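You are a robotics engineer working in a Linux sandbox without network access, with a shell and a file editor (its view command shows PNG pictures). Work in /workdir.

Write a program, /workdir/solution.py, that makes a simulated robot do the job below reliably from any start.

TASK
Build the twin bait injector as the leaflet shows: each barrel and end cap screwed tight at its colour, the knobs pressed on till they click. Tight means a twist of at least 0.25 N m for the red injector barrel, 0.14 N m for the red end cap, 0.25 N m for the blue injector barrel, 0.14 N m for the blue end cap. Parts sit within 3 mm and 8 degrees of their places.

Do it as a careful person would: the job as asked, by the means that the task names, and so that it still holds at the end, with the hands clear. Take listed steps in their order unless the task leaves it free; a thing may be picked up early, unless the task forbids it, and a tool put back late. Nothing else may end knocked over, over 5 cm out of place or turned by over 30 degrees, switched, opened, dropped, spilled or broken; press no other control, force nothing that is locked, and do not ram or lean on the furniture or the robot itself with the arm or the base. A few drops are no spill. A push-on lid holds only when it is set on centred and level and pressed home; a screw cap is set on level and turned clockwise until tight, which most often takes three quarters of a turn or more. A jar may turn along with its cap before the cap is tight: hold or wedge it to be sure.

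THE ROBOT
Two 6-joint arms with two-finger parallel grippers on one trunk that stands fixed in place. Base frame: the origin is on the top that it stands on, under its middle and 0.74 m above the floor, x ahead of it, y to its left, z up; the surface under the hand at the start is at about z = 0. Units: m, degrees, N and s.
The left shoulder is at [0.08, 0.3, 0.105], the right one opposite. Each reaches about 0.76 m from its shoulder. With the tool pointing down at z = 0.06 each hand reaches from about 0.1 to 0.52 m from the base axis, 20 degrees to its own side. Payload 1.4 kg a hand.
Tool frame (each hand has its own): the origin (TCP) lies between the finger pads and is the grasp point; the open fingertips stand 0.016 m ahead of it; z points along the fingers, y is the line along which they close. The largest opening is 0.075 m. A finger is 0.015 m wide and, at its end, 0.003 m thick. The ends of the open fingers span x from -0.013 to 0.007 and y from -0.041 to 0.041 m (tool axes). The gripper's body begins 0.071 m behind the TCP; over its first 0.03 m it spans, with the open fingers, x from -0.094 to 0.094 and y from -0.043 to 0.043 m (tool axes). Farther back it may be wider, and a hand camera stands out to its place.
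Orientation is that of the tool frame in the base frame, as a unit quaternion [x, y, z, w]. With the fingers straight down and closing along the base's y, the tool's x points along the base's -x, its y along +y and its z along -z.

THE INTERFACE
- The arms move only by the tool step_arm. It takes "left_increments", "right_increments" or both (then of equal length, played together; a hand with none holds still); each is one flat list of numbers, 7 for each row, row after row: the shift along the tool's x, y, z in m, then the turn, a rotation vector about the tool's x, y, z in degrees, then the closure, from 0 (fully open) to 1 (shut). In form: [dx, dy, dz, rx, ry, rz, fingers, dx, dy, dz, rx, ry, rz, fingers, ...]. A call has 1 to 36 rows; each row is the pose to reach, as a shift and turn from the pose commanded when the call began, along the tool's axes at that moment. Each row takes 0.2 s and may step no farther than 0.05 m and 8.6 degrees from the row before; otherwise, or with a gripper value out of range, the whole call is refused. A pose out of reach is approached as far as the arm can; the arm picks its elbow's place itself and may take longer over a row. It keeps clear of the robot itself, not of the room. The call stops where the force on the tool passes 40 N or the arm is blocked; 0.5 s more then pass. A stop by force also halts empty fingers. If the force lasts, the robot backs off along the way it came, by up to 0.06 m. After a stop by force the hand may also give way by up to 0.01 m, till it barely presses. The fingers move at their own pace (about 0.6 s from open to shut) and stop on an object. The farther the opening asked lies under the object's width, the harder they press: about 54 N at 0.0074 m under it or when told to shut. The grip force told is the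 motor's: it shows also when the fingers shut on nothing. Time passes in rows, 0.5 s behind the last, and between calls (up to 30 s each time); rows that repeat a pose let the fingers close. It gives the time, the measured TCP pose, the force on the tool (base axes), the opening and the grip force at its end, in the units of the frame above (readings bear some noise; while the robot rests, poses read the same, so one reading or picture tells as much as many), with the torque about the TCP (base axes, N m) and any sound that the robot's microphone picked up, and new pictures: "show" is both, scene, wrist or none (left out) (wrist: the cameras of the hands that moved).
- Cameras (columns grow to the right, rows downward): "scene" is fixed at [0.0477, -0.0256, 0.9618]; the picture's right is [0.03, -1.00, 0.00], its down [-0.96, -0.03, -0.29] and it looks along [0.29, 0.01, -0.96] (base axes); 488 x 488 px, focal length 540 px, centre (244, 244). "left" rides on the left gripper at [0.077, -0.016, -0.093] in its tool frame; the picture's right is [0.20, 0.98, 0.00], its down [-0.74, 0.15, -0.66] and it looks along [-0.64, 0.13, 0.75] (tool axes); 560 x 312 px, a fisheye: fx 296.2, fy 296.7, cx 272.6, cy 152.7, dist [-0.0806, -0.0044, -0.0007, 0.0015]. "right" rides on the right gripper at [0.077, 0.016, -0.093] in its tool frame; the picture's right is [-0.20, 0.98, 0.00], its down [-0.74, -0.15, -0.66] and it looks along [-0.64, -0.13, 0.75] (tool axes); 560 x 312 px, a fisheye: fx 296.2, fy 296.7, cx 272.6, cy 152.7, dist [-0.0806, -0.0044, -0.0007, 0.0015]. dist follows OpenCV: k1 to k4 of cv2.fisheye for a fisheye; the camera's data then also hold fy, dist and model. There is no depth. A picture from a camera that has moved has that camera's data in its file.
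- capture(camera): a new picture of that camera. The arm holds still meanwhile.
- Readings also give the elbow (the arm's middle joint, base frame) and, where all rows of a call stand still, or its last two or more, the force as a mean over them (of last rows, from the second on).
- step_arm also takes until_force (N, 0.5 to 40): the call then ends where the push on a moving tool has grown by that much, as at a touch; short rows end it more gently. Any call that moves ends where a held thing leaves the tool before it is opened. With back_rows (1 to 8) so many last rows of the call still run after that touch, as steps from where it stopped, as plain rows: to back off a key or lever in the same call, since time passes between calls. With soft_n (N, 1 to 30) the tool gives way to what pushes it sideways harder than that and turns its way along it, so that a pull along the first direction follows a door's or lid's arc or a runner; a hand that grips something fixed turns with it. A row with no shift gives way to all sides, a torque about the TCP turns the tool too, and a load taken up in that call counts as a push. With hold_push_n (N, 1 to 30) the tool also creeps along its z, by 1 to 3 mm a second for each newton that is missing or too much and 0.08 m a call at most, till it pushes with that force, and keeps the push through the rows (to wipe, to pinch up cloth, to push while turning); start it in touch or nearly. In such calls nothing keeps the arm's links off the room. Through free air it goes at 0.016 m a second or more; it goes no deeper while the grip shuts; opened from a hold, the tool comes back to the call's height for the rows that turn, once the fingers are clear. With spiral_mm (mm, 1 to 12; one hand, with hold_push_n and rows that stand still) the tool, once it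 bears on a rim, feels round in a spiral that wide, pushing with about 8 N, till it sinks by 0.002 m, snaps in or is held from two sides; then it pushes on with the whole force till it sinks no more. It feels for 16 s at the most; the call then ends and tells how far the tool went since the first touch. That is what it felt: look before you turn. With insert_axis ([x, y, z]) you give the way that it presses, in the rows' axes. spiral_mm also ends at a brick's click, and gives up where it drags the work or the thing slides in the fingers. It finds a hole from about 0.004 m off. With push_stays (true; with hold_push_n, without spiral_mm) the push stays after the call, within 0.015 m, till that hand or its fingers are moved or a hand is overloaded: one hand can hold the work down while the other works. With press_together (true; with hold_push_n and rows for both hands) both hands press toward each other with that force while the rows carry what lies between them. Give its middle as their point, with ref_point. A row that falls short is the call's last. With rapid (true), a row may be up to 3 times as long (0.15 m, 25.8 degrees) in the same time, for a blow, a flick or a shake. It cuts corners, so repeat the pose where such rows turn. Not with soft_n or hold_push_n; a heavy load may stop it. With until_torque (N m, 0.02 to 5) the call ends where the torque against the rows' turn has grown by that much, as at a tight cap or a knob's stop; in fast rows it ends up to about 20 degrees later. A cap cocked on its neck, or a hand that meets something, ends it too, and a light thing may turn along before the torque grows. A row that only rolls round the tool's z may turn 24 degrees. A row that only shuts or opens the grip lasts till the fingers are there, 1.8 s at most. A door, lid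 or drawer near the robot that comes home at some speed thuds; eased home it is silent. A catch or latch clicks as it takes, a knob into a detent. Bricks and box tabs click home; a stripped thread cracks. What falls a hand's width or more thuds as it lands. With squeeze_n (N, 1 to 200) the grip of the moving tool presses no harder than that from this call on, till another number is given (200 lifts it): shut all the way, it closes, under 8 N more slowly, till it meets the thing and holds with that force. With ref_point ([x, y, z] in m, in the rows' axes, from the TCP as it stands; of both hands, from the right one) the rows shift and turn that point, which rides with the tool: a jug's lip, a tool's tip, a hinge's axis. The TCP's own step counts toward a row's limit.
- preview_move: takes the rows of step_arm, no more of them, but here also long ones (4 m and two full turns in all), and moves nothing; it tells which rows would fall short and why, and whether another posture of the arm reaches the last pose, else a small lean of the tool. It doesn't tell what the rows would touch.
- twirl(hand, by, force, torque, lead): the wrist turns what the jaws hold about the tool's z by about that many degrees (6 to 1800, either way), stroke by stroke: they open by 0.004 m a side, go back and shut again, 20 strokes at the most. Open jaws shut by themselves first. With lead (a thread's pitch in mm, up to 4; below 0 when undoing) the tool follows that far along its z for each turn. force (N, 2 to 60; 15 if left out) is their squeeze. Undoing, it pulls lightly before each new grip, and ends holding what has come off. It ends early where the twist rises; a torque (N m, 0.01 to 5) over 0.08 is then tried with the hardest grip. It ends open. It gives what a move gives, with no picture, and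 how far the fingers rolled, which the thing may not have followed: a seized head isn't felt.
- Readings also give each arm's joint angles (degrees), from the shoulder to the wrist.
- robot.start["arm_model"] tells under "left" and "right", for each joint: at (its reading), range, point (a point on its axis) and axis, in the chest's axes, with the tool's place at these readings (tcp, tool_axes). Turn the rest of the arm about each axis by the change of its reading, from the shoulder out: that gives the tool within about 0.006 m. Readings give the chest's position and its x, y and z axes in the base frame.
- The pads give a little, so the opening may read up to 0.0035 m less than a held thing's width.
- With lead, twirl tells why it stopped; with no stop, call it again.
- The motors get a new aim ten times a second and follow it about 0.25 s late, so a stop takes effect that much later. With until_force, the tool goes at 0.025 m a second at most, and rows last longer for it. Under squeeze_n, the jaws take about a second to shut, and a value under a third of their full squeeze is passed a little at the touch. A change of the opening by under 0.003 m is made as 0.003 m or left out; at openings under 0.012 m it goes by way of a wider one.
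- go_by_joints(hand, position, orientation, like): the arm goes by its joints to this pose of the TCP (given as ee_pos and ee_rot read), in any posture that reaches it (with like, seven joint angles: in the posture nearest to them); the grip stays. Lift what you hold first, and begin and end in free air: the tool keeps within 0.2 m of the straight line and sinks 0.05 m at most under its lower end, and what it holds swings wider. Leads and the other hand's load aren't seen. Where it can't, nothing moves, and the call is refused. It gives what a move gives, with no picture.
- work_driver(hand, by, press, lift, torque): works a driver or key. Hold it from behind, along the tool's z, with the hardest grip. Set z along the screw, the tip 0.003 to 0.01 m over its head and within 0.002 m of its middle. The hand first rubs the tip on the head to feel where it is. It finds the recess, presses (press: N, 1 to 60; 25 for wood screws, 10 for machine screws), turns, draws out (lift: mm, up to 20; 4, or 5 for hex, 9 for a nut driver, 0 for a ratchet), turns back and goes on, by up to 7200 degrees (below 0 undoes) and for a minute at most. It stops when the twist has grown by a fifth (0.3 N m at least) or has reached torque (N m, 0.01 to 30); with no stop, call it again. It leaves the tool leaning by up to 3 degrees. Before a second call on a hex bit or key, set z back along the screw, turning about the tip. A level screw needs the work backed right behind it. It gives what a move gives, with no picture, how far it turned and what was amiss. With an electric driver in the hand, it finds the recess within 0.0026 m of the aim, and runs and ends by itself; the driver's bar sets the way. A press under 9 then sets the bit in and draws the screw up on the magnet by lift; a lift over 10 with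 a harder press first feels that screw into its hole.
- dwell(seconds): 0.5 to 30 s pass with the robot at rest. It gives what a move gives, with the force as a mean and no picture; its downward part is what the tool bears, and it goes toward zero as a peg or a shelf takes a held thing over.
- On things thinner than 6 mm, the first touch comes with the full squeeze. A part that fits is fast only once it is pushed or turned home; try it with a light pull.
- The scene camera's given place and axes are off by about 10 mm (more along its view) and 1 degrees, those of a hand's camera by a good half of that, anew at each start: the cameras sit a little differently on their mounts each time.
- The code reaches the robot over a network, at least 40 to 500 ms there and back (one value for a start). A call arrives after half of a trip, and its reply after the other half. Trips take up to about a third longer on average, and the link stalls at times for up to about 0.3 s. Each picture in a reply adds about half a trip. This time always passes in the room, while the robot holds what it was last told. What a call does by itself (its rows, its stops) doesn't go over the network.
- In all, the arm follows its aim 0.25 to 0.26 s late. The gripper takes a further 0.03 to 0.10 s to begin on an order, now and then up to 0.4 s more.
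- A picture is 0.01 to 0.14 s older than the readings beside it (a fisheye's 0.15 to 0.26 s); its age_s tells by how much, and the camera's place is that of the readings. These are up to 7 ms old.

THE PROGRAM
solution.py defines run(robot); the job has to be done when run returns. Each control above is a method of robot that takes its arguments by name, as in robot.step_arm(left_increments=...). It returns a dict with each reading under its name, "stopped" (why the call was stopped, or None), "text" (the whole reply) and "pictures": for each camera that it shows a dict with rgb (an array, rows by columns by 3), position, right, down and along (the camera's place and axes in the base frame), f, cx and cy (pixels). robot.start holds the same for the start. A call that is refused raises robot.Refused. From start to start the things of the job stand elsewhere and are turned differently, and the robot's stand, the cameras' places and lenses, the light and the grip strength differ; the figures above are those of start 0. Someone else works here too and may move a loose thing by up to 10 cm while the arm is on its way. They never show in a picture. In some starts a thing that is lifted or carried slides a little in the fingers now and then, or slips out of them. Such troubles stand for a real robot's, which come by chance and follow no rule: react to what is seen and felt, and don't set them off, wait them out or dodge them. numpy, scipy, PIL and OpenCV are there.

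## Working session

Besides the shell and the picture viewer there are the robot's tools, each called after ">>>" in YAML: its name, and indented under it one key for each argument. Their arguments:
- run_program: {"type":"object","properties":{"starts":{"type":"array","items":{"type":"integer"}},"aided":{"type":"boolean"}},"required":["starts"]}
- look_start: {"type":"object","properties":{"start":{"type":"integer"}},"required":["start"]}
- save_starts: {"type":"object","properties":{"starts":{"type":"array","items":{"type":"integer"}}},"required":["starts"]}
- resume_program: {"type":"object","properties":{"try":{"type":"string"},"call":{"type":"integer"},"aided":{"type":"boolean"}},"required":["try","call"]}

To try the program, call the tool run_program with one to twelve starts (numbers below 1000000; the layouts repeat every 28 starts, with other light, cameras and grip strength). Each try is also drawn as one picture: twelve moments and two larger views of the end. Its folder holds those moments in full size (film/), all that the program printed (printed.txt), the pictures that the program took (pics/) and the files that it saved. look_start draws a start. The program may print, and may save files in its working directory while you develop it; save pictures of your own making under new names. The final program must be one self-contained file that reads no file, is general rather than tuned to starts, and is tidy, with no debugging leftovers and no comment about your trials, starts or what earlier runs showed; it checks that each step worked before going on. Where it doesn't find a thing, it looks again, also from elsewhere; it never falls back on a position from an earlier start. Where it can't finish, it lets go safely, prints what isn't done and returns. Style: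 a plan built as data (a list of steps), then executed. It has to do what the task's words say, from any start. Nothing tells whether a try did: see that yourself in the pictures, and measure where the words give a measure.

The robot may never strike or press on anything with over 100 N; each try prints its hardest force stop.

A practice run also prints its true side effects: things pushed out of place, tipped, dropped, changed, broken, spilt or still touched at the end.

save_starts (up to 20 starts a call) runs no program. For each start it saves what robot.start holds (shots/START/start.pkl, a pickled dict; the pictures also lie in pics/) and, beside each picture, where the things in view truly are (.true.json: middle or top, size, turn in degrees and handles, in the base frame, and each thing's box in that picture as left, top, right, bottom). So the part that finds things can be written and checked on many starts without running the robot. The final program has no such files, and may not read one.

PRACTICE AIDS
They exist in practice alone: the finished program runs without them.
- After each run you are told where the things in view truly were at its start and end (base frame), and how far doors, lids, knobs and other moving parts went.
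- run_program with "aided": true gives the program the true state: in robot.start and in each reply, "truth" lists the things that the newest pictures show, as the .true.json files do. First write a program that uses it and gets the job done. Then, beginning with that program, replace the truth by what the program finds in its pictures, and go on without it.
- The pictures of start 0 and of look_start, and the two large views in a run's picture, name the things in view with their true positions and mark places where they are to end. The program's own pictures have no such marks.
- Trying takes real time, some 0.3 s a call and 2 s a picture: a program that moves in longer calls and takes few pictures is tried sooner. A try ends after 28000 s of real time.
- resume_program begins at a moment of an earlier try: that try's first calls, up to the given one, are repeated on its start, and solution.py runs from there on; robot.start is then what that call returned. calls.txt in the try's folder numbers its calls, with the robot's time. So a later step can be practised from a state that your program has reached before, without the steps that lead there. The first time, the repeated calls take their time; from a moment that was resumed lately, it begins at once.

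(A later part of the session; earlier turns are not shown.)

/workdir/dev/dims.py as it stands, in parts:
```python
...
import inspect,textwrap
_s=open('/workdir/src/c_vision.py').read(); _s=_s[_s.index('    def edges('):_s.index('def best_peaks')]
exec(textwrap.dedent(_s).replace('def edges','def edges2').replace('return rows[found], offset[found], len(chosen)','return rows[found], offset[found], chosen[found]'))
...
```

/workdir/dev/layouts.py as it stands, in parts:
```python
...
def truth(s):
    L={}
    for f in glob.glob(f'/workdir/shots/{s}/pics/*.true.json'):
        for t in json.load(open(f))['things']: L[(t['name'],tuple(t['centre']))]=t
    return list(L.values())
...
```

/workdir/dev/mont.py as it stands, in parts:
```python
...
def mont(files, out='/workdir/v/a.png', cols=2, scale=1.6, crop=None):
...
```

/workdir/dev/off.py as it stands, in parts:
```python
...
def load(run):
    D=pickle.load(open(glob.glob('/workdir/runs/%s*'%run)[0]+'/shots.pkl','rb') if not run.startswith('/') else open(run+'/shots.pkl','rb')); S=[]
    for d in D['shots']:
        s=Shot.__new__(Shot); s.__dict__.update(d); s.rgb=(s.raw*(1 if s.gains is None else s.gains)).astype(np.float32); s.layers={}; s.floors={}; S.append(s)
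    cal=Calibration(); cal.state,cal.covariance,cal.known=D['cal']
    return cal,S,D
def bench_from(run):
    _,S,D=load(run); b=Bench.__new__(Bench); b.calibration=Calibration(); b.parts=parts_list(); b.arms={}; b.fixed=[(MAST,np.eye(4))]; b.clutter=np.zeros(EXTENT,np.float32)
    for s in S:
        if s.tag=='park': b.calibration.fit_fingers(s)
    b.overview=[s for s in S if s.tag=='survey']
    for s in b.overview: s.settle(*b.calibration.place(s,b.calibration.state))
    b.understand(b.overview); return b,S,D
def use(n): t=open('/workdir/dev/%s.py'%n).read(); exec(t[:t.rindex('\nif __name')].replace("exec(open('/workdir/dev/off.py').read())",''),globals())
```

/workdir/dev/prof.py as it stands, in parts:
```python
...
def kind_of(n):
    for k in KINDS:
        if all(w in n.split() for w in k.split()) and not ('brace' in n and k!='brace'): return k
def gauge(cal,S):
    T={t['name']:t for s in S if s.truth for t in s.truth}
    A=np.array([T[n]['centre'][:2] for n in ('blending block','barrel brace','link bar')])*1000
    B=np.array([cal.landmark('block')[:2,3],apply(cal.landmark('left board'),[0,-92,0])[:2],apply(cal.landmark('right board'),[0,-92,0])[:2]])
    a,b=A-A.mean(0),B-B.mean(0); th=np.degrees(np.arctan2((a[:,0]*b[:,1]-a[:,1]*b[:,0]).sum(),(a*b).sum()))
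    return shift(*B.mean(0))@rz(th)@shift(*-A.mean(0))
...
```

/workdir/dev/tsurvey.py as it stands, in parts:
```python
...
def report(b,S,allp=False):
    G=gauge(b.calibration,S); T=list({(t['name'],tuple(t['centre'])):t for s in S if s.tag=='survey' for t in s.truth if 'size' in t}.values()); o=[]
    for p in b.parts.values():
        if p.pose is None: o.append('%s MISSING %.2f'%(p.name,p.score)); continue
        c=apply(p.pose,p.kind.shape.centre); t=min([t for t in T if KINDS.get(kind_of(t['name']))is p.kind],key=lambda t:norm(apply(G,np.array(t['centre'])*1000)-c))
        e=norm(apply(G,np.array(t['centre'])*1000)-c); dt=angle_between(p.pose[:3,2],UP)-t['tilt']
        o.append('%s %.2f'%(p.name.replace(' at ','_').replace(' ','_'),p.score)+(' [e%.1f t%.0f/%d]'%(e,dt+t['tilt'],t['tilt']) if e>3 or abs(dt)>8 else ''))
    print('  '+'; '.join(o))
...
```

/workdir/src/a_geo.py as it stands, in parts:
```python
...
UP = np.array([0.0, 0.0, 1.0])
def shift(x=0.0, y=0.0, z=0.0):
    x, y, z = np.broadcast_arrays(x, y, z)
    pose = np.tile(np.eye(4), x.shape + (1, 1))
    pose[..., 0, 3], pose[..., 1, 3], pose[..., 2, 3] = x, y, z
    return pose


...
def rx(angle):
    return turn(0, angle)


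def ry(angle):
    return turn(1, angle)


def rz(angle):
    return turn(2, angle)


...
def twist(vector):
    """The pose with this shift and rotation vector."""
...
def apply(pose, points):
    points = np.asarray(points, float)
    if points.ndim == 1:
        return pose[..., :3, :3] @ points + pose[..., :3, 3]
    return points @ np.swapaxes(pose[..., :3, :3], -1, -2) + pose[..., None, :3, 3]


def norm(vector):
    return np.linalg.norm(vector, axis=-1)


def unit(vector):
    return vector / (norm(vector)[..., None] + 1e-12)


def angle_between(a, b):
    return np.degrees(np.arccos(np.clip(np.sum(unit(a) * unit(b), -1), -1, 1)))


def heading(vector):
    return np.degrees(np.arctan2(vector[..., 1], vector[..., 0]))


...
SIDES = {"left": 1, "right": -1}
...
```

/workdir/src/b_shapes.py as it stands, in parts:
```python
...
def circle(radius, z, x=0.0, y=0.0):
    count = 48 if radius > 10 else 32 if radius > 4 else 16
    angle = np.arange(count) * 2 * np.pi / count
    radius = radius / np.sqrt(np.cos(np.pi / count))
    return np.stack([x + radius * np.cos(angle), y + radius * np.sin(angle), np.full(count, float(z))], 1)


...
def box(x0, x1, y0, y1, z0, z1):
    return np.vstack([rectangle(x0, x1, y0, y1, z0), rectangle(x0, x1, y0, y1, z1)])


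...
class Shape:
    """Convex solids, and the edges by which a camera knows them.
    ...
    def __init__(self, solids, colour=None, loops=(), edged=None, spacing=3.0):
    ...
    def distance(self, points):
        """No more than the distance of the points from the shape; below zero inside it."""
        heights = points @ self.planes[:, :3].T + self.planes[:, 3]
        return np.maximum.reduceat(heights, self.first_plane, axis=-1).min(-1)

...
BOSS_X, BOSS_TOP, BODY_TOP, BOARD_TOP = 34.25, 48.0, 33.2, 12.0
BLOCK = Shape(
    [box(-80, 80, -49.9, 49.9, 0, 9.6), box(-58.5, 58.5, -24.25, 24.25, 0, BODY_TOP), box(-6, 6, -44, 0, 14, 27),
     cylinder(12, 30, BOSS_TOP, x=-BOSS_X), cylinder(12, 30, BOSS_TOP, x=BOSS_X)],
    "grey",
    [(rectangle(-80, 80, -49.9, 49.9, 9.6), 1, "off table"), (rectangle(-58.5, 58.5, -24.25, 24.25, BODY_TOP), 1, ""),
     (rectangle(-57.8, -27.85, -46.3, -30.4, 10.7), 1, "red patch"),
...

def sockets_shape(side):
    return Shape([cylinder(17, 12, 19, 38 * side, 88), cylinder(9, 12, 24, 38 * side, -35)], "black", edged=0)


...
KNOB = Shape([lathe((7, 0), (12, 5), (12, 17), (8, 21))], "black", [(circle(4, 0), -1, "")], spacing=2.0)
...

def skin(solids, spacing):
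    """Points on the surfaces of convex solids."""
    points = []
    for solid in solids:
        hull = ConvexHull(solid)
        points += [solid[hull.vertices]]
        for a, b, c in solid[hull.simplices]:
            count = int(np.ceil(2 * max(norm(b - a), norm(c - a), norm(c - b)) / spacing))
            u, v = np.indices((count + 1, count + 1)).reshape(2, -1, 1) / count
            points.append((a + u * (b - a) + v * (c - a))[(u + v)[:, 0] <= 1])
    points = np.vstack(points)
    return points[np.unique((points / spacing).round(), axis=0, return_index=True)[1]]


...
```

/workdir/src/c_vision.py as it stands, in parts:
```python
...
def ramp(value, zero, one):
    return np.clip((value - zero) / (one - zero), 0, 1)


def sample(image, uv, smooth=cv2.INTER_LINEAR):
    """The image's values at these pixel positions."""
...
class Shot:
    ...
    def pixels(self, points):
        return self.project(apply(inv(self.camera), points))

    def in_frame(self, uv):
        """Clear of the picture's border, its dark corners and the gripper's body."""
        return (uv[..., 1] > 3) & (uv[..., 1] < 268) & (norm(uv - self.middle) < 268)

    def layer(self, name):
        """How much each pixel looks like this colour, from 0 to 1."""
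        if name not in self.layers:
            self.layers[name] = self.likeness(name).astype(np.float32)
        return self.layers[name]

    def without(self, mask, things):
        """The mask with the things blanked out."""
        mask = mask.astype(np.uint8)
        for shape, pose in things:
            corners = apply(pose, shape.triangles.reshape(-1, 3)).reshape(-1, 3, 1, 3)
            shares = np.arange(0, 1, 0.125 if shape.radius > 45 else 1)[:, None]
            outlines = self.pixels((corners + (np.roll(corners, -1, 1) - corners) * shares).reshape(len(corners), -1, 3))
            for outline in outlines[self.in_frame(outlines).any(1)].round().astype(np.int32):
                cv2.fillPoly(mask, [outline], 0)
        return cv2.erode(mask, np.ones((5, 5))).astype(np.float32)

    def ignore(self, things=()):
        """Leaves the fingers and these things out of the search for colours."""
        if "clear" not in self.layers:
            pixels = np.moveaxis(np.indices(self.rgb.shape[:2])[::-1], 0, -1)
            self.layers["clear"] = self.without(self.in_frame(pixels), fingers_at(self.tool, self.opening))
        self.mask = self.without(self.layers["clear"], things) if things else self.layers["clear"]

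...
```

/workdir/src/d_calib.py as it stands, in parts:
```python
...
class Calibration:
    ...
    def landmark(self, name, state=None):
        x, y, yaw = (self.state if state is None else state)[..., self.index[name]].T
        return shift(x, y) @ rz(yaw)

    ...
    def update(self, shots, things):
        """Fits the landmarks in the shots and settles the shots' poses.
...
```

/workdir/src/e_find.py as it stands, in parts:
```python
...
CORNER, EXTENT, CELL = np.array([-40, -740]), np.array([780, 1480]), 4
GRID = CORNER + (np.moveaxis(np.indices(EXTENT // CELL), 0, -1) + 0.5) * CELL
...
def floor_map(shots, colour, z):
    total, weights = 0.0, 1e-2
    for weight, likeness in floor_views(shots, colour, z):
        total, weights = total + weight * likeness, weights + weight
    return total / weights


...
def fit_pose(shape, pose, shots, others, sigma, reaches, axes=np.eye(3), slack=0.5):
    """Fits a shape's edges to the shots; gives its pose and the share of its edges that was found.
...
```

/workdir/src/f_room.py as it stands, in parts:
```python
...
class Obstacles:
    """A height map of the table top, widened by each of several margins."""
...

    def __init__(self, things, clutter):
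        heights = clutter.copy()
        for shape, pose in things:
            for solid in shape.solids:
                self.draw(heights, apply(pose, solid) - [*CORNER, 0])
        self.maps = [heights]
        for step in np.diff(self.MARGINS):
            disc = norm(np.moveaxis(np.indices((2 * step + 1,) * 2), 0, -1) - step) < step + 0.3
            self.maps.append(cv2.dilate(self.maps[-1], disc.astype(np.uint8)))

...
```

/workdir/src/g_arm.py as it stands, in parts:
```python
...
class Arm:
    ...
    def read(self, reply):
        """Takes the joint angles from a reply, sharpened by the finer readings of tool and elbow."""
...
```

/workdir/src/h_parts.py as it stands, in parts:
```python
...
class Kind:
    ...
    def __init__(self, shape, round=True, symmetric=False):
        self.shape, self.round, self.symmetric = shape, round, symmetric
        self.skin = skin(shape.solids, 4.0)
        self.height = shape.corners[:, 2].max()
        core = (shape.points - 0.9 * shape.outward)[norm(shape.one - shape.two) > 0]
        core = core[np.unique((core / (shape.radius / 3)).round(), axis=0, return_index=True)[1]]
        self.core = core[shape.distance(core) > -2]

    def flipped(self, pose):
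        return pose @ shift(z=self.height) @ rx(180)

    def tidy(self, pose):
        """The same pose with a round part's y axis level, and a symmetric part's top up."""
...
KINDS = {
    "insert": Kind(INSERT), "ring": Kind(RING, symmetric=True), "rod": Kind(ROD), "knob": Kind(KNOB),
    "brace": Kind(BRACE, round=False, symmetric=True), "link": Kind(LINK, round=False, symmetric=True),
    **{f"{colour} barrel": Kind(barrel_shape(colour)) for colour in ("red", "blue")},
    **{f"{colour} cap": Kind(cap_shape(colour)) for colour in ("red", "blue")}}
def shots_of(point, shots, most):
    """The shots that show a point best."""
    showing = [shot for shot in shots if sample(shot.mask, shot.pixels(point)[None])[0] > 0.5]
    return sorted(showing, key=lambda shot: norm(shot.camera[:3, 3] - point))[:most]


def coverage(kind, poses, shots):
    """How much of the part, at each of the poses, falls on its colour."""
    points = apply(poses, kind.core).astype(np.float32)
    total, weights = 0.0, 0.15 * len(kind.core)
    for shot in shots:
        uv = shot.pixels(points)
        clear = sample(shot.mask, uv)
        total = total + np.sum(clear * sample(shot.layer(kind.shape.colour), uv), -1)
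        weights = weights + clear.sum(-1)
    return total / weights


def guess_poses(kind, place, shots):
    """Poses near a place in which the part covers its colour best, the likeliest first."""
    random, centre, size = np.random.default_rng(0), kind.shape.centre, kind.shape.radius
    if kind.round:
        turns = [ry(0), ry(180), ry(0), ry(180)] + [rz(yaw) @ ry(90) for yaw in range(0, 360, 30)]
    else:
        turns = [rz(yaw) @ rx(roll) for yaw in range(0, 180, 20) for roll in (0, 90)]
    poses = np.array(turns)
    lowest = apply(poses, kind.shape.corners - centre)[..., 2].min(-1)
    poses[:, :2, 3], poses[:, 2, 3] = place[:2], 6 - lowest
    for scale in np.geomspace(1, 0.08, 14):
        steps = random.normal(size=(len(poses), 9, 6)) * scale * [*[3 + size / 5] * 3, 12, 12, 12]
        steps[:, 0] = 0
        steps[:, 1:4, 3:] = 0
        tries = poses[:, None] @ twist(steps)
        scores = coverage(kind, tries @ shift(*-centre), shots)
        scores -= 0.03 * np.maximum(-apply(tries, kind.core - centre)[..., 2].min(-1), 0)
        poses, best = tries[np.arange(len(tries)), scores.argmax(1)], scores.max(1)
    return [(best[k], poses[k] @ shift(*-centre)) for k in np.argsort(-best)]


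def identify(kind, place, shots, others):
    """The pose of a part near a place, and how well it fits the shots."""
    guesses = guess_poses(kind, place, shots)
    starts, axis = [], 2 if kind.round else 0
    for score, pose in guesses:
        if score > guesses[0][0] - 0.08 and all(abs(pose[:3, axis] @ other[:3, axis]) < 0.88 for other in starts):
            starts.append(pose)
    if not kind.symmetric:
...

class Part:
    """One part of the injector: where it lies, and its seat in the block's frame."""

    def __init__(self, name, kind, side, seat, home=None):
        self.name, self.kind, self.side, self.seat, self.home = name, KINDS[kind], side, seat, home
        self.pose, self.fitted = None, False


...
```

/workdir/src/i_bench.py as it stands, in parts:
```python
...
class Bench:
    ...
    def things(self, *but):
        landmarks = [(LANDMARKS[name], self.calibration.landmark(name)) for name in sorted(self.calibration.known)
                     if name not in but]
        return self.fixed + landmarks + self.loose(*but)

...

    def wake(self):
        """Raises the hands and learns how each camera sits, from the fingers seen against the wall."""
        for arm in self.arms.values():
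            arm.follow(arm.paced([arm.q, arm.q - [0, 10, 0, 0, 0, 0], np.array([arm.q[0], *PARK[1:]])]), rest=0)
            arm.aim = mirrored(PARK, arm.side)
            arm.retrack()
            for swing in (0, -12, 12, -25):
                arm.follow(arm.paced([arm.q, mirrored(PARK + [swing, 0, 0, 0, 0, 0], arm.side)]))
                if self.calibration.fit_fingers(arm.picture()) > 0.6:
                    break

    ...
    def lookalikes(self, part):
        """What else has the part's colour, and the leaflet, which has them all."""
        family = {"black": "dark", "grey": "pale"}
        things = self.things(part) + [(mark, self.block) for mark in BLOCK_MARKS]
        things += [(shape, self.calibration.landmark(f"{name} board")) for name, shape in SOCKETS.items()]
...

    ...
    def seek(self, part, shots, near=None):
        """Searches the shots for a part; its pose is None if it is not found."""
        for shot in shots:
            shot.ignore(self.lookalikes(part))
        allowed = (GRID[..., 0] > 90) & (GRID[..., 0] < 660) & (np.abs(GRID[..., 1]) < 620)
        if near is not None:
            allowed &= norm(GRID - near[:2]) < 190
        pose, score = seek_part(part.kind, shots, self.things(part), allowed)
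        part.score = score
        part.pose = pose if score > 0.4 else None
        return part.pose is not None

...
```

View /workdir/v/a.png

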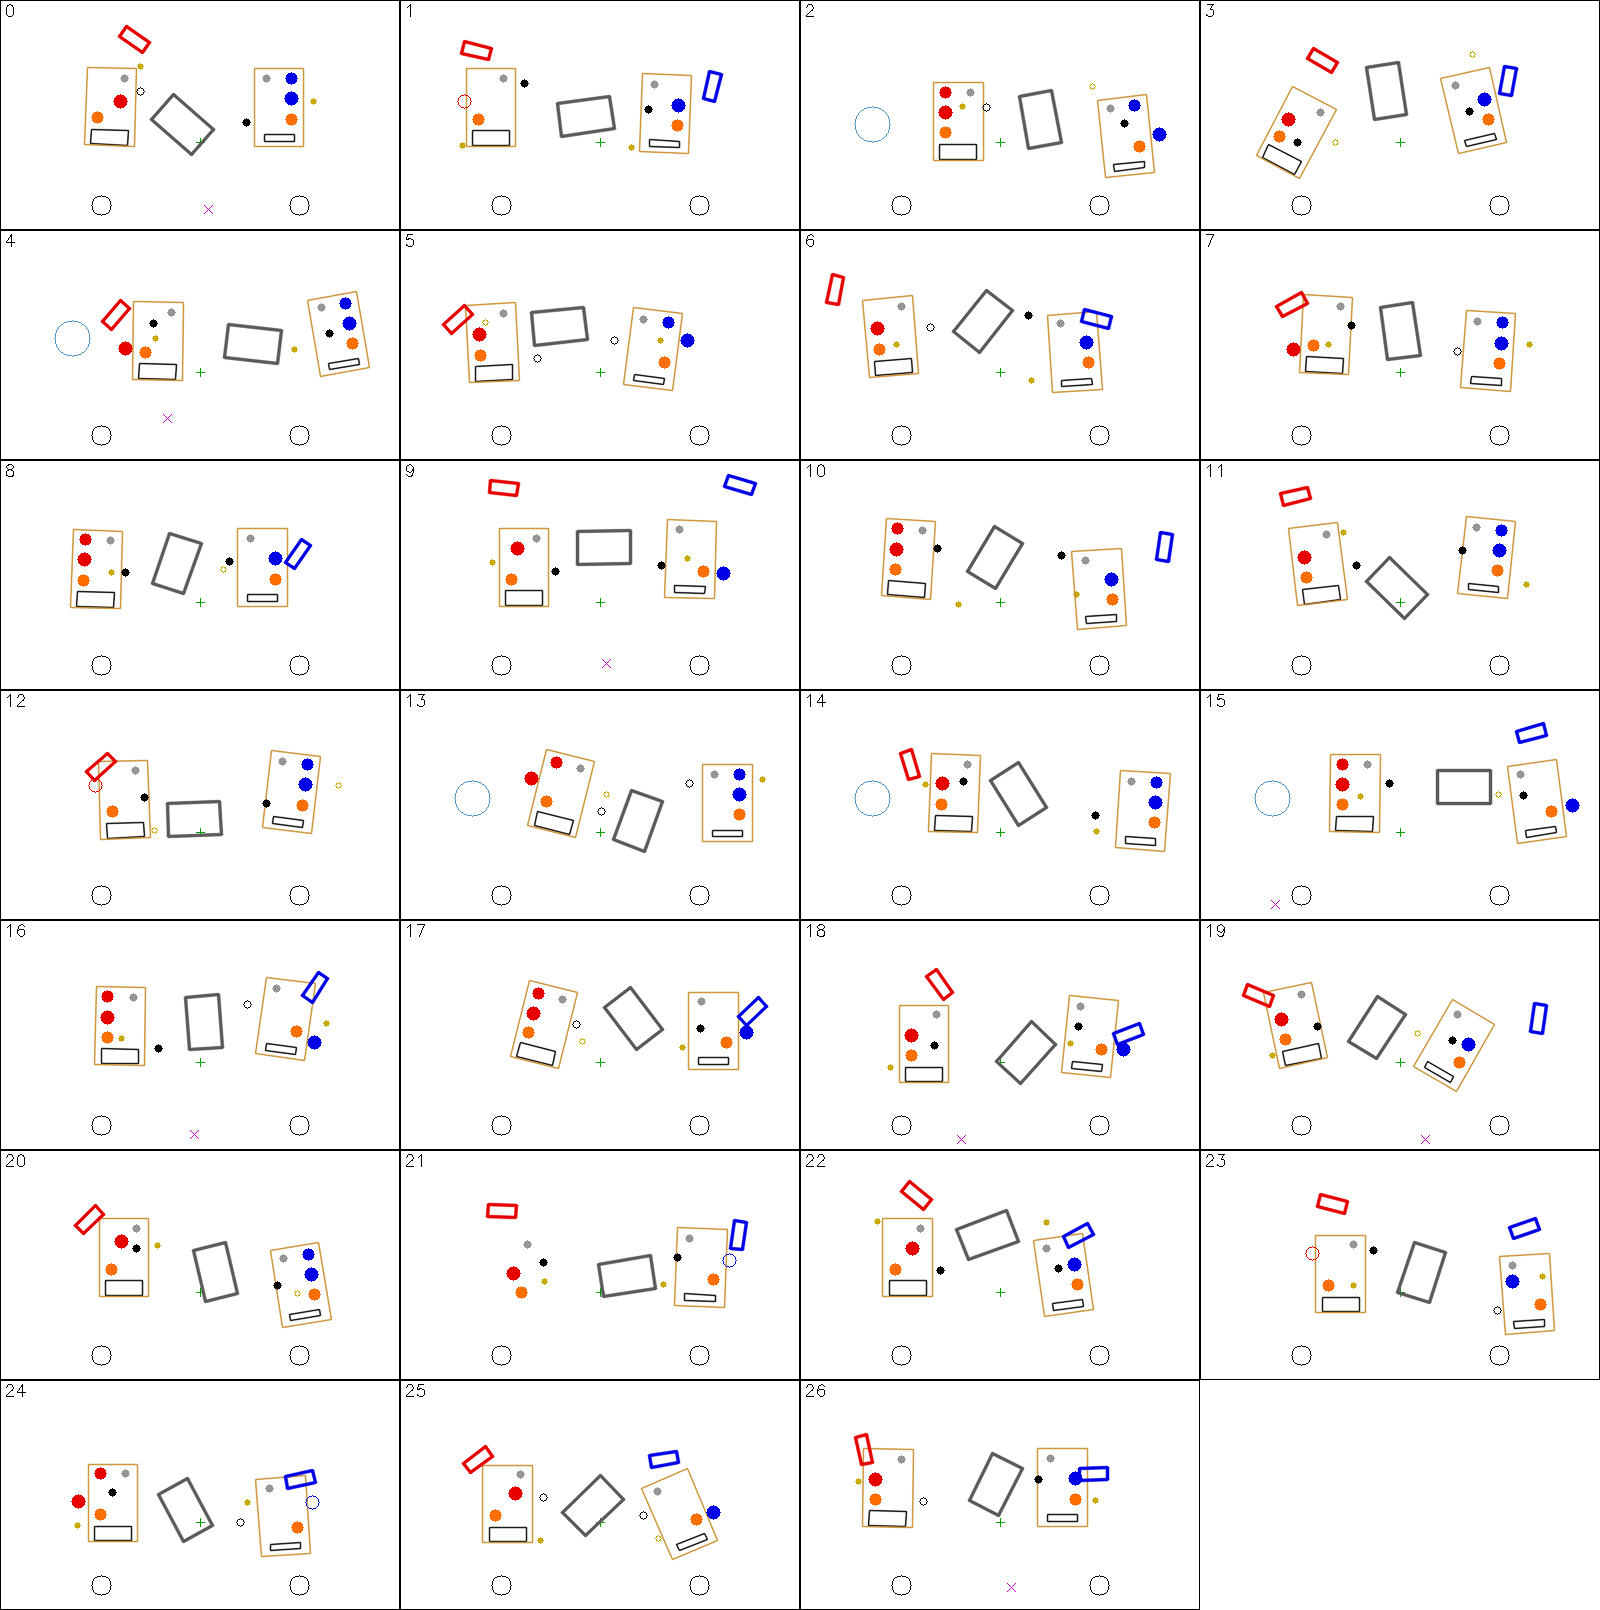

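```bash
cd /workdir && python3 - <<'E'
import sys; sys.path.insert(0,'dev')
from layouts import *
for s in range(27):
    o=[]
    for t in truth(s):
        n=t['name']
        if 'size' not in t: o.append('['+n+']'); continue
        if any(k in n for k in('board','block')): continue
        if t['tilt']>2 or ('rod' in n or 'ring' in n) and 0: o.append('%s t%d z%d (%d,%d)'%(n.replace('injector ','').replace('nozzle ','').replace('push ','').replace('end ',''),t['tilt'],t['centre'][2]*1000,t['centre'][0]*1000,t['centre'][1]*1000))
    print(s,'; '.join(o))
E
```

```text
0 red barrel t94 z19 (562,199); knob t81 z12 (405,179)
1 red barrel t94 z19 (528,374); red cap t31 z18 (374,411); blue barrel t94 z19 (420,-340)
2 insert t180 z10 (419,-281); knob t90 z12 (356,40); [blue t-shirt]
3 insert t180 z10 (250,194); insert t180 z10 (516,-220); red barrel t94 z19 (498,235); blue barrel t94 z19 (436,-328)
4 red barrel t94 z19 (424,254); [blue t-shirt]
5 insert t90 z21 (401,348); red barrel t80 z23 (411,430); knob t90 z12 (293,190); knob t180 z11 (347,-44)
6 red barrel t94 z19 (501,499); knob t180 z11 (385,211); blue barrel t94 z31 (412,-293)
7 red barrel t80 z23 (455,327); knob t81 z12 (313,-174)
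8 insert t180 z10 (350,-70); blue barrel t94 z19 (397,-297)
9 red barrel t94 z19 (597,292); blue barrel t94 z19 (606,-424)
10 blue barrel t94 z19 (418,-498)
11 red barrel t94 z19 (572,316)
12 insert t68 z8 (256,137); insert t68 z8 (393,-420); red barrel t92 z31 (449,300); red cap t25 z16 (391,317)
13 insert t67 z8 (365,-20); knob t90 z12 (314,-6); knob t180 z11 (400,-272); [blue t-shirt]
14 red barrel t94 z19 (455,273); [blue t-shirt]
15 insert t68 z8 (365,-298); blue barrel t94 z19 (551,-398); [blue t-shirt]
16 blue barrel t110 z30 (478,-349); knob t180 z11 (425,-144)
17 insert t68 z8 (314,52); knob t90 z12 (366,72); blue barrel t94 z19 (404,-462)
18 red barrel t94 z19 (486,182); blue barrel t96 z20 (336,-390)
19 insert t180 z10 (338,-52); red barrel t94 z19 (452,429); blue barrel t94 z19 (383,-420)
20 insert t68 z20 (247,-294); red barrel t94 z19 (470,334)
21 red barrel t94 z19 (497,297); blue barrel t94 z19 (424,-419); blue cap t25 z16 (346,-393)
22 red barrel t94 z19 (544,253); blue barrel t94 z31 (423,-237)
23 red barrel t94 z19 (518,204); red cap t27 z16 (369,264); blue barrel t94 z19 (444,-377); knob t81 z12 (194,-294)
24 blue barrel t96 z31 (380,-304); blue cap t22 z15 (312,-340); knob t90 z12 (249,-124)
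25 insert t67 z8 (201,-178); red barrel t94 z19 (440,370); knob t180 z11 (327,171); blue barrel t94 z19 (442,-194); knob t51 z12 (271,-133)
26 red barrel t110 z30 (471,412); knob t180 z11 (313,232); blue barrel t94 z19 (397,-284)
```

```bash
cd /workdir && cat dev/mont.py && ls /tmp/O.pkl && cat > dev/vk.py <<'E'
exec(open('/workdir/dev/off.py').read())
O=pickle.load(open('/tmp/O.pkl','rb')); out=[]
for k,pose,sh,t,run in O:
    if k!=sys.argv[1]: continue
    for s in sh:
        c=s.pixels(apply(pose,KINDS[k].shape.centre)); M=np.array([[3,0,110-3*c[0]],[0,3,110-3*c[1]]])
        im=cv2.warpAffine(s.rgb,M,(220,220),flags=cv2.INTER_CUBIC); out.append(('%s t%d'%(run[4:],t['tilt']),(np.clip(im/255,0,1)**.6*255).astype(np.uint8)))
mont(out,cols=6,scale=1)
E
python3 dev/vk.py knob
```

```text
import sys
from PIL import Image, ImageDraw
def mont(files, out='/workdir/v/a.png', cols=2, scale=1.6, crop=None):
    ims=[]
    for f in files:
        im=Image.open(f).convert('RGB') if isinstance(f,str) else Image.fromarray(f[1])
        if crop: im=im.crop(crop)
        im=im.resize((int(im.width*scale),int(im.height*scale)),Image.LANCZOS)
        ImageDraw.Draw(im).text((4,2),f.split('/')[-1][:-4] if isinstance(f,str) else str(f[0]),fill='yellow',font_size=16)
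        ims.append(im)
    w=max(i.width for i in ims); h=max(i.height for i in ims)
    M=Image.new('RGB',(w*cols,h*((len(ims)+cols-1)//cols)))
    for k,im in enumerate(ims): M.paste(im,((k%cols)*w,(k//cols)*h))
    M.save(out)
if __name__=='__main__':
    mont(sys.argv[4:],'/workdir/v/'+sys.argv[1]+'.png',int(sys.argv[2]),float(sys.argv[3]))
/tmp/O.pkl
```

View /workdir/v/a.png

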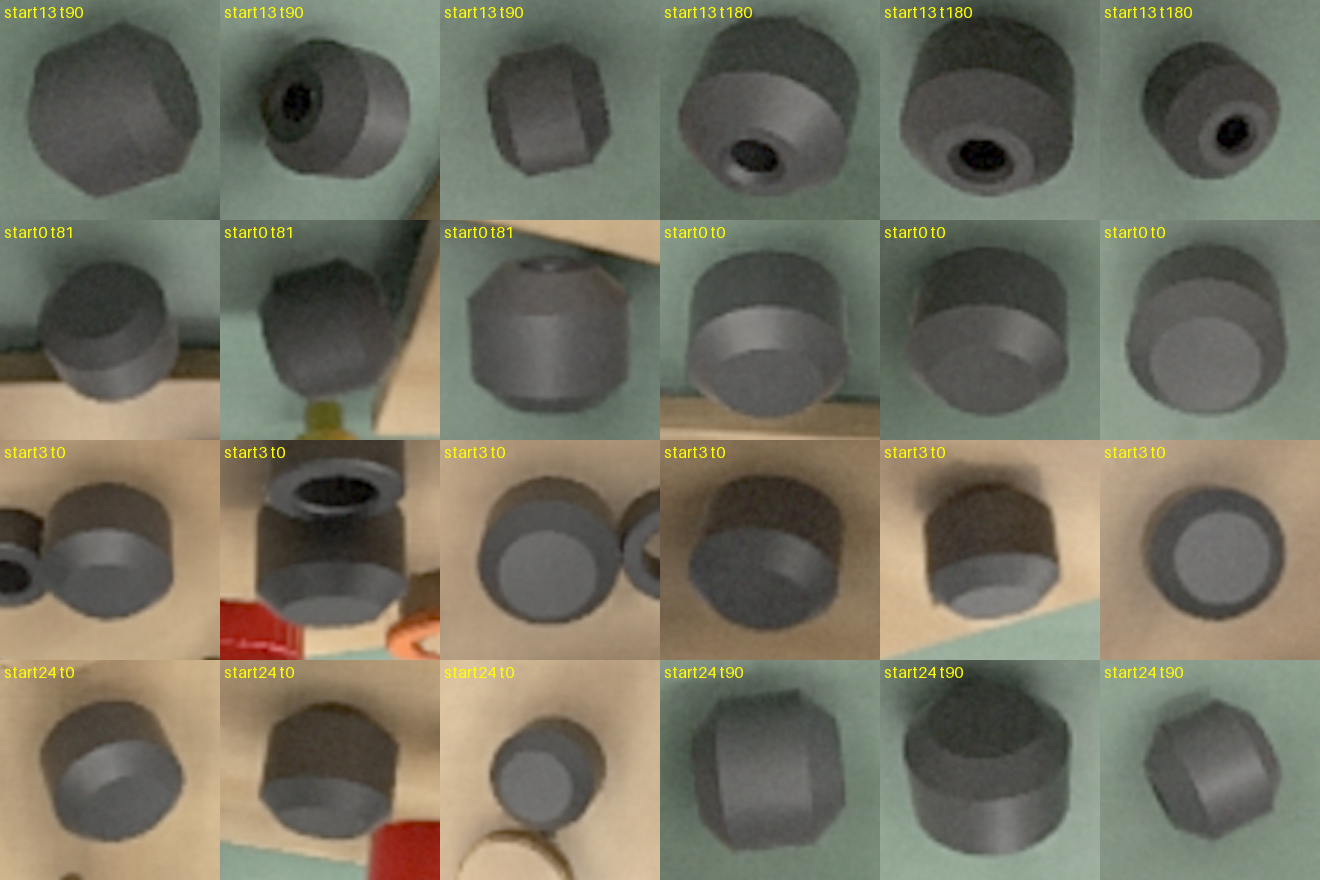

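```bash
cd /workdir && python3 - <<'E'
import re
p='src/c_vision.py'; t=open(p).read()
a=t.index('    def without(self'); b=t.index('    def ignore(self')
t=t[:a]+'''    def silhouette(self, things):
        image = np.zeros(self.rgb.shape[:2], np.uint8)
        for shape, pose in things:
            corners = apply(pose, shape.triangles.reshape(-1, 3)).reshape(-1, 3, 1, 3)
            shares = np.arange(0, 1, 0.125 if shape.radius > 45 else 1)[:, None]
            outlines = self.pixels((corners + (np.roll(corners, -1, 1) - corners) * shares).reshape(len(corners), -1, 3))
            for outline in outlines[self.in_frame(outlines).any(1)].round().astype(np.int32):
                cv2.fillPoly(image, [outline], 1)
        return image

    def without(self, mask, things):
        """The mask with the things blanked out."""
        return cv2.erode((mask * (1 - self.silhouette(things))).astype(np.uint8), np.ones((5, 5))).astype(np.float32)

'''+t[b:]
open(p,'w').write(t)

p='src/h_parts.py'; t=open(p).read()
a=t.index('def coverage('); b=t.index('class Part:')
t=t[:a]+'''def coverage(kind, poses, shots):
    """How much of the part, at each of the poses, falls on its colour; what is hidden counts half."""
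    points, total = apply(poses, kind.core).astype(np.float32), 0.0
    for shot in shots:
        uv = shot.pixels(points)
        total = total + np.mean(sample(shot.mask, uv) * (sample(shot.layer(kind.shape.colour), uv) - 0.5), -1)
    return 0.5 + total / len(shots)


def spill(kind, pose, shots):
    """How much of the rim just outside the part has its colour too."""
    coloured = area = 0.0
    for shot in shots:
        inside = shot.silhouette([(kind.shape, pose)])
        rim = (cv2.dilate(inside, np.ones((9, 9))) - cv2.dilate(inside, np.ones((3, 3)))) * shot.mask
        coloured, area = coloured + np.sum(rim * shot.layer(kind.shape.colour)), area + rim.sum()
    return coloured / (area + 1)


def hole_below(kind, pose, shots):
    """The evidence, from -1 to 1, that a small dark hole is in the part's bottom and not in its top."""
    votes = []
    for height, facing in ((0, -1), (kind.height, 1)):
        for shot in shots:
            if facing * pose[:3, 2] @ unit(shot.camera[:3, 3] - pose[:3, 3]) > 0.35:
                middle, around = (sample(shot.rgb, shot.pixels(apply(pose, circle(r, height)))).mean() for r in (1.2, 5.6))
                votes.append(-facing * (2 * ramp(middle / around, 0.85, 0.55) - 1))
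    return np.clip(np.sum(votes), -1, 1)


def gap_below(kind, poses, ground):
    points = apply(poses, kind.rim)
    return np.min(points[..., 2] - ground.height(points), -1)


def guess_poses(kind, place, shots, ground):
    """Resting poses near a place in which the part covers its colour best, the likeliest first."""
    random, centre, size = np.random.default_rng(0), kind.shape.centre, kind.shape.radius
    if kind.round:
        turns = [ry(0), ry(180)] * 2 + [rz(yaw + tilt) @ ry(tilt) for yaw in range(0, 360, 60) for tilt in (50, 80, 100)]
    else:
        turns = [rz(yaw) @ rx(roll) for yaw in range(0, 180, 20) for roll in (0, 90)]
    poses = shift(*place) @ np.array(turns)
    poses[:, 2, 3] -= gap_below(kind, poses @ shift(*-centre), ground)
    for scale in np.geomspace(1, 0.08, 14):
        steps = random.normal(size=(len(poses), 9, 6)) * scale * [*[3 + size / 5] * 3, 12, 12, 12]
        steps[:, 0], steps[:, 1:5, 3:], steps[:2, :, 3:] = 0, 0, 0
        tries = poses[:, None] @ twist(steps)
        tries[:, 3:7, 2, 3] -= gap_below(kind, tries[:, 3:7] @ shift(*-centre), ground)
        scores = coverage(kind, tries @ shift(*-centre), shots)
        scores -= 0.01 * np.maximum(np.abs(gap_below(kind, tries @ shift(*-centre), ground)) - 1.5, 0)
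        poses, best = tries[np.arange(len(tries)), scores.argmax(1)], scores.max(1)
    return [(best[k], poses[k] @ shift(*-centre)) for k in np.argsort(-best)]


def identify(kind, place, shots, others, ground):
    """The poses that a part near a place may have, each with its merit, the best first."""
    guesses, starts, axis = guess_poses(kind, place, shots, ground), [], 2 if kind.round else 0
    for score, pose in guesses:
        if score > guesses[0][0] - 0.06 and all(abs(pose[:3, axis] @ other[:3, axis]) < 0.92 for other in starts):
            starts.append(pose)
    fits = [fit_pose(kind.shape, pose, shots, others, (3, 3, 3, 15, 15, 15), (5, 4, 3)) for pose in starts]
    starts = [pose for pose, _ in sorted(fits, key=lambda fit: -fit[1])[:3]]
    if not kind.symmetric:
        starts += [kind.flipped(pose) for pose in starts]
    fits = [fit_pose(kind.shape, pose, shots, others, (3, 3, 3, 12, 12, 12), (4, 3, 2, 1.5)) for pose in starts]
    merits = [share / 2 + coverage(kind, pose, shots) - 0.5 - spill(kind, pose, shots) / 4
              - 0.01 * max(abs(gap_below(kind, pose, ground)) - 2, 0)
              + (0.1 * hole_below(kind, pose, shots) if kind.shape is KNOB else 0) for pose, share in fits]
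    return [(merits[k], kind.tidy(fits[k][0])) for k in np.argsort(merits)[::-1]]


def seek_part(kind, shots, others, ground, allowed):
    """The best fit of a part at the places that have most of its colour."""
    blur = kind.shape.radius / 2.5 / CELL
    tint = allowed * np.max([cv2.GaussianBlur(floor_map(shots, kind.shape.colour, z), (0, 0), blur) for z in (10, 22, 33)], 0)
    best, least = (0.0, None), max(0.4 * tint.max(), 0.08)
    for _ in range(4):
        if tint.max() < least or best[0] > 0.6:
            break
        place = np.append(GRID[np.unravel_index(tint.argmax(), tint.shape)], 18)
        tint[norm(GRID - place[:2]) < kind.shape.radius + 8] = 0
        showing = shots_of(place, shots, 4)
        if showing:
            best = max(best, identify(kind, place, showing, others, ground)[0], key=lambda fit: fit[0])
    return best


'''+t[b:]
t=t.replace('''        core = (shape.points - 0.9 * shape.outward)[norm(shape.one - shape.two) > 0]
        core = core[np.unique((core / (shape.radius / 3)).round(), axis=0, return_index=True)[1]]
        self.core = core[shape.distance(core) > -2]
''','''        core = thinned((shape.points - 0.9 * shape.outward)[norm(shape.one - shape.two) > 0], shape.radius / 3)
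        self.core = core[shape.distance(core) > -2]
        self.rim = thinned(shape.corners, 5.0)
''')
open(p,'w').write(t)

p='src/b_shapes.py'; t=open(p).read()
t=t.replace('''def skin(solids, spacing):''','''def thinned(points, spacing):
    return points[np.unique((points / spacing).round(), axis=0, return_index=True)[1]]


def skin(solids, spacing):''').replace('''    points = np.vstack(points)
    return points[np.unique((points / spacing).round(), axis=0, return_index=True)[1]]
''','''    return thinned(np.vstack(points), spacing)
''').replace('''def sockets_shape(side):''','''SLAB = Shape([box(-75, 75, -117.5, 117.5, 0, BOARD_TOP)], edged=0)


def sockets_shape(side):''')
open(p,'w').write(t)

p='src/i_bench.py'; t=open(p).read()
t=t.replace('''        pose, score = seek_part(part.kind, shots, self.things(part), allowed)''','''        score, pose = seek_part(part.kind, shots, self.things(part), self.ground(), allowed)''')
t=t.replace('''    def wake(self):''','''    def ground(self):
        """What loose parts can rest on."""
        slabs = [(SLAB, self.calibration.landmark(f"{name} board")) for name in SIDES]
        return Obstacles(slabs + [(BLOCK, self.block)], 0 * self.clutter, widened=False)

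    def wake(self):''')
t=t.replace("part.pose = pose if score > 0.4 else None","part.pose = pose if score > 0.25 else None")
open(p,'w').write(t)
p='src/f_room.py'; t=open(p).read()
t=t.replace("def __init__(self, things, clutter):","def __init__(self, things, clutter, widened=True):").replace("for step in np.diff(self.MARGINS):","for step in np.diff(self.MARGINS) if widened else ():")
open(p,'w').write(t)
E
cat > dev/tclose.py <<'E'
exec(open('/workdir/dev/off.py').read())
use('tsurvey')
rng=np.random.default_rng(1)
for run in sys.argv[1:] or RUNS:
    t0=time.time(); b,S,D=bench_from(run); print(run,'%.1fs'%(time.time()-t0)); report(b,S); cal=b.calibration
    for s in S:
        if isinstance(s.tag,int): cal.update([s],[])
    G=gauge(cal,S); gr=b.ground()
    for i,t in enumerate(D['extra']):
        k=kind_of(t['name']); K=KINDS[k]; sh=[s for s in S if s.tag==i]; c=apply(G,np.array(t['centre'])*1000)
        if k in('ring','rod','brace','link'): continue
        p=min([p for p in b.parts.values() if p.kind is K],key=lambda p:1e3 if p.pose is None else norm(p.pose[:3,3]-c)); o=''
        for s in sh: s.ignore(b.lookalikes(p))
        for n in (2,3):
            t0=time.time(); F=identify(K,c+rng.normal(size=3)*4,sh[:n],b.things(p),gr); m,P=F[0]
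            riv=max([m2 for m2,Q in F if angle_between(Q[:3,2],P[:3,2])>25],default=0)
            o+=' | m %.2f lead %.2f e %.1f tilt %3.0f hd %4.0f %.1fs'%(m,m-riv,norm(apply(P,K.shape.centre)-c),angle_between(P[:3,2],UP),heading(P[:3,2]),time.time()-t0)
        print('   %-11s t%3d'%(k,t['tilt']),o)
E
python3 dev/tclose.py
```

```text
013_start13 14.1s
  red_barrel 0.58; red_cap 0.80; ring_red 0.82; rod_red 0.86; blue_barrel 0.39 [e15.9 t1/0]; blue_cap 0.66; ring_blue 0.77; rod_blue 0.83; brace 0.92; link 0.86; insert_red 0.53; knob_red 0.74 [e1.5 t68/90]; insert_blue 0.53 [e6.3 t3/0]; knob_blue 0.76 [e1.0 t99/180]
   insert      t 67  | m 0.79 lead 0.52 e 0.6 tilt  65 hd   94 0.1s | m 0.77 lead 0.33 e 0.6 tilt  65 hd   93 0.3s
   insert      t  0  | m 0.78 lead 0.56 e 2.0 tilt   2 hd  140 0.1s | m 0.78 lead 0.62 e 2.1 tilt   2 hd  108 0.1s
   red barrel  t  0  | m 0.77 lead 0.15 e 1.4 tilt   0 hd  115 0.1s | m 0.63 lead 0.14 e 1.3 tilt   0 hd -128 0.2s
   red cap     t  0  | m 0.72 lead 0.04 e 1.5 tilt   1 hd  151 0.1s | m 0.69 lead 0.05 e 1.4 tilt   1 hd  143 0.3s
   knob        t 90  | m 0.75 lead 0.19 e 1.2 tilt  90 hd   77 0.4s | m 0.75 lead 0.22 e 1.1 tilt  90 hd   77 0.6s
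   blue barrel t  0  | m 0.62 lead 0.18 e 1.9 tilt   0 hd  168 0.3s | m 0.63 lead 0.18 e 1.7 tilt   0 hd  128 0.2s
   blue cap    t  0  | m 0.69 lead 0.10 e 1.8 tilt   1 hd  112 0.1s | m 0.67 lead 0.08 e 1.8 tilt   1 hd  111 0.1s
   knob        t180  | m 0.74 lead 0.18 e 1.1 tilt 180 hd -165 0.4s | m 0.75 lead 0.27 e 1.1 tilt 180 hd -148 0.6s
014_start0 14.2s
  red_barrel 0.59; red_cap 0.75; ring_red 0.78; rod_red 0.88; blue barrel MISSING 0.21; blue_cap 0.66; ring_blue 0.83; rod_blue 0.87; brace 0.94; link 0.87; insert_red 0.53; knob_red 0.72 [e0.9 t45/81]; insert_blue 0.35; knob_blue 0.76 [e1.1 t97/0]
   insert      t  0  | m 0.70 lead 0.34 e 1.2 tilt   2 hd -171 0.2s | m 0.69 lead 0.27 e 1.2 tilt   2 hd -170 0.3s
   insert      t  0  | m 0.76 lead 0.37 e 1.9 tilt   2 hd  129 0.2s | m 0.73 lead 0.53 e 2.0 tilt   2 hd  132 0.1s
   red barrel  t 94  | m 0.71 lead 0.03 e 0.7 tilt  94 hd   46 0.1s | m 0.73 lead 0.04 e 0.8 tilt  94 hd   46 0.1s
   red cap     t  0  | m 0.76 lead 0.10 e 0.8 tilt   0 hd  115 0.1s | m 0.69 lead 0.00 e 0.9 tilt 179 hd  -48 0.1s
   knob        t 81  | m 0.52 lead 0.00 e 1.0 tilt 105 hd  -98 0.4s | m 0.57 lead 0.07 e 0.4 tilt  22 hd   75 0.5s
   blue barrel t  0  | m 0.54 lead 0.06 e 1.6 tilt   0 hd -159 0.2s | m 0.52 lead 0.07 e 1.3 tilt   0 hd  136 0.3s
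   blue cap    t  0  | m 0.63 lead 0.03 e 1.4 tilt   1 hd  148 0.1s | m 0.69 lead 0.10 e 1.4 tilt   1 hd  153 0.1s
   knob        t  0  | m 0.62 lead 0.04 e 1.6 tilt 102 hd   84 0.4s | m 0.86 lead 0.26 e 0.8 tilt   0 hd   57 0.5s
014_start3 13.0s
  red_barrel 0.51; red_cap 0.75; ring_red 0.85; rod_red 0.89; blue_barrel 0.69; blue_cap 0.66; ring_blue 0.74; rod_blue 0.78; brace 0.88; link 0.83; insert_red 0.57; knob_red 0.54 [e4.0 t100/0]; insert_blue 0.41 [e3.7 t148/180]; knob_blue 0.53 [e195.0 t84/0]
   insert      t180  | m 0.82 lead 0.59 e 0.6 tilt 179 hd  -17 0.1s | m 0.78 lead 0.45 e 0.8 tilt 180 hd  -29 0.1s
   insert      t180  | m 0.74 lead 0.50 e 1.8 tilt 179 hd    1 0.1s | m 0.73 lead 0.48 e 1.5 tilt 179 hd  -32 0.1s
   red barrel  t 94  | m 0.57 lead 0.10 e 0.9 tilt  94 hd -124 0.3s | m 0.61 lead 0.10 e 0.9 tilt  94 hd -124 0.3s
   red cap     t  0  | m 0.74 lead 0.04 e 1.3 tilt   0 hd   78 0.1s | m 0.76 lead 0.06 e 1.2 tilt   1 hd   92 0.1s
   knob        t  0  | m 0.82 lead 0.15 e 0.5 tilt   1 hd  -66 0.3s | m 0.88 lead 0.21 e 0.3 tilt   0 hd  -51 0.5s
   blue barrel t 94  | m 0.76 lead 0.16 e 2.7 tilt  93 hd  172 0.1s | m 0.76 lead 0.15 e 2.5 tilt  93 hd  172 0.2s
   blue cap    t  0  | m 0.66 lead 0.04 e 1.3 tilt   0 hd  122 0.1s | m 0.66 lead 0.07 e 1.3 tilt   0 hd  121 0.2s
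   knob        t  0  | m 0.93 lead 0.23 e 1.3 tilt   0 hd   35 0.4s | m 0.93 lead 0.28 e 1.3 tilt   0 hd    6 0.6s
014_start24 13.0s
  red_barrel 0.61; red_cap 0.79; ring_red 0.85; rod_red 0.89; blue_barrel 0.71; blue_cap 0.73; ring_blue 0.58; rod_blue 0.88; brace 0.91; link 0.99; insert_red 0.52 [e4.7 t145/0]; knob_red 0.85 [e2.4 t93/0]; insert_blue 0.35 [e3.0 t29/0]; knob_blue 0.44
   insert      t  0  | m 0.69 lead 0.20 e 2.5 tilt   1 hd  106 0.2s | m 0.73 lead 0.33 e 2.2 tilt   1 hd  113 0.2s
   insert      t  0  | m 0.72 lead 0.49 e 1.6 tilt   2 hd  158 0.1s | m 0.73 lead 0.53 e 1.3 tilt   0 hd   36 0.1s
   red barrel  t  0  | m 0.74 lead 0.18 e 1.8 tilt   0 hd  116 0.1s | m 0.66 lead 0.11 e 1.8 tilt   0 hd  159 0.2s
   red cap     t  0  | m 0.74 lead 0.06 e 2.3 tilt   0 hd  130 0.1s | m 0.75 lead 0.07 e 1.9 tilt   0 hd   92 0.1s
   knob        t  0  | m 0.89 lead 0.21 e 1.2 tilt   0 hd   42 0.4s | m 0.62 lead 0.03 e 0.9 tilt  89 hd   90 0.6s
   blue barrel t 96  | m 0.80 lead 0.13 e 1.5 tilt  96 hd -134 0.1s | m 0.69 lead 0.04 e 1.5 tilt  96 hd -134 0.2s
   blue cap    t 22  | m 0.76 lead 0.10 e 1.7 tilt  22 hd  -87 0.1s | m 0.76 lead 0.09 e 1.6 tilt  22 hd  -87 0.2s
   knob        t 90  | m 0.84 lead 0.25 e 0.9 tilt  90 hd  -97 0.3s | m 0.83 lead 0.35 e 0.8 tilt  90 hd  -97 0.6s
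```

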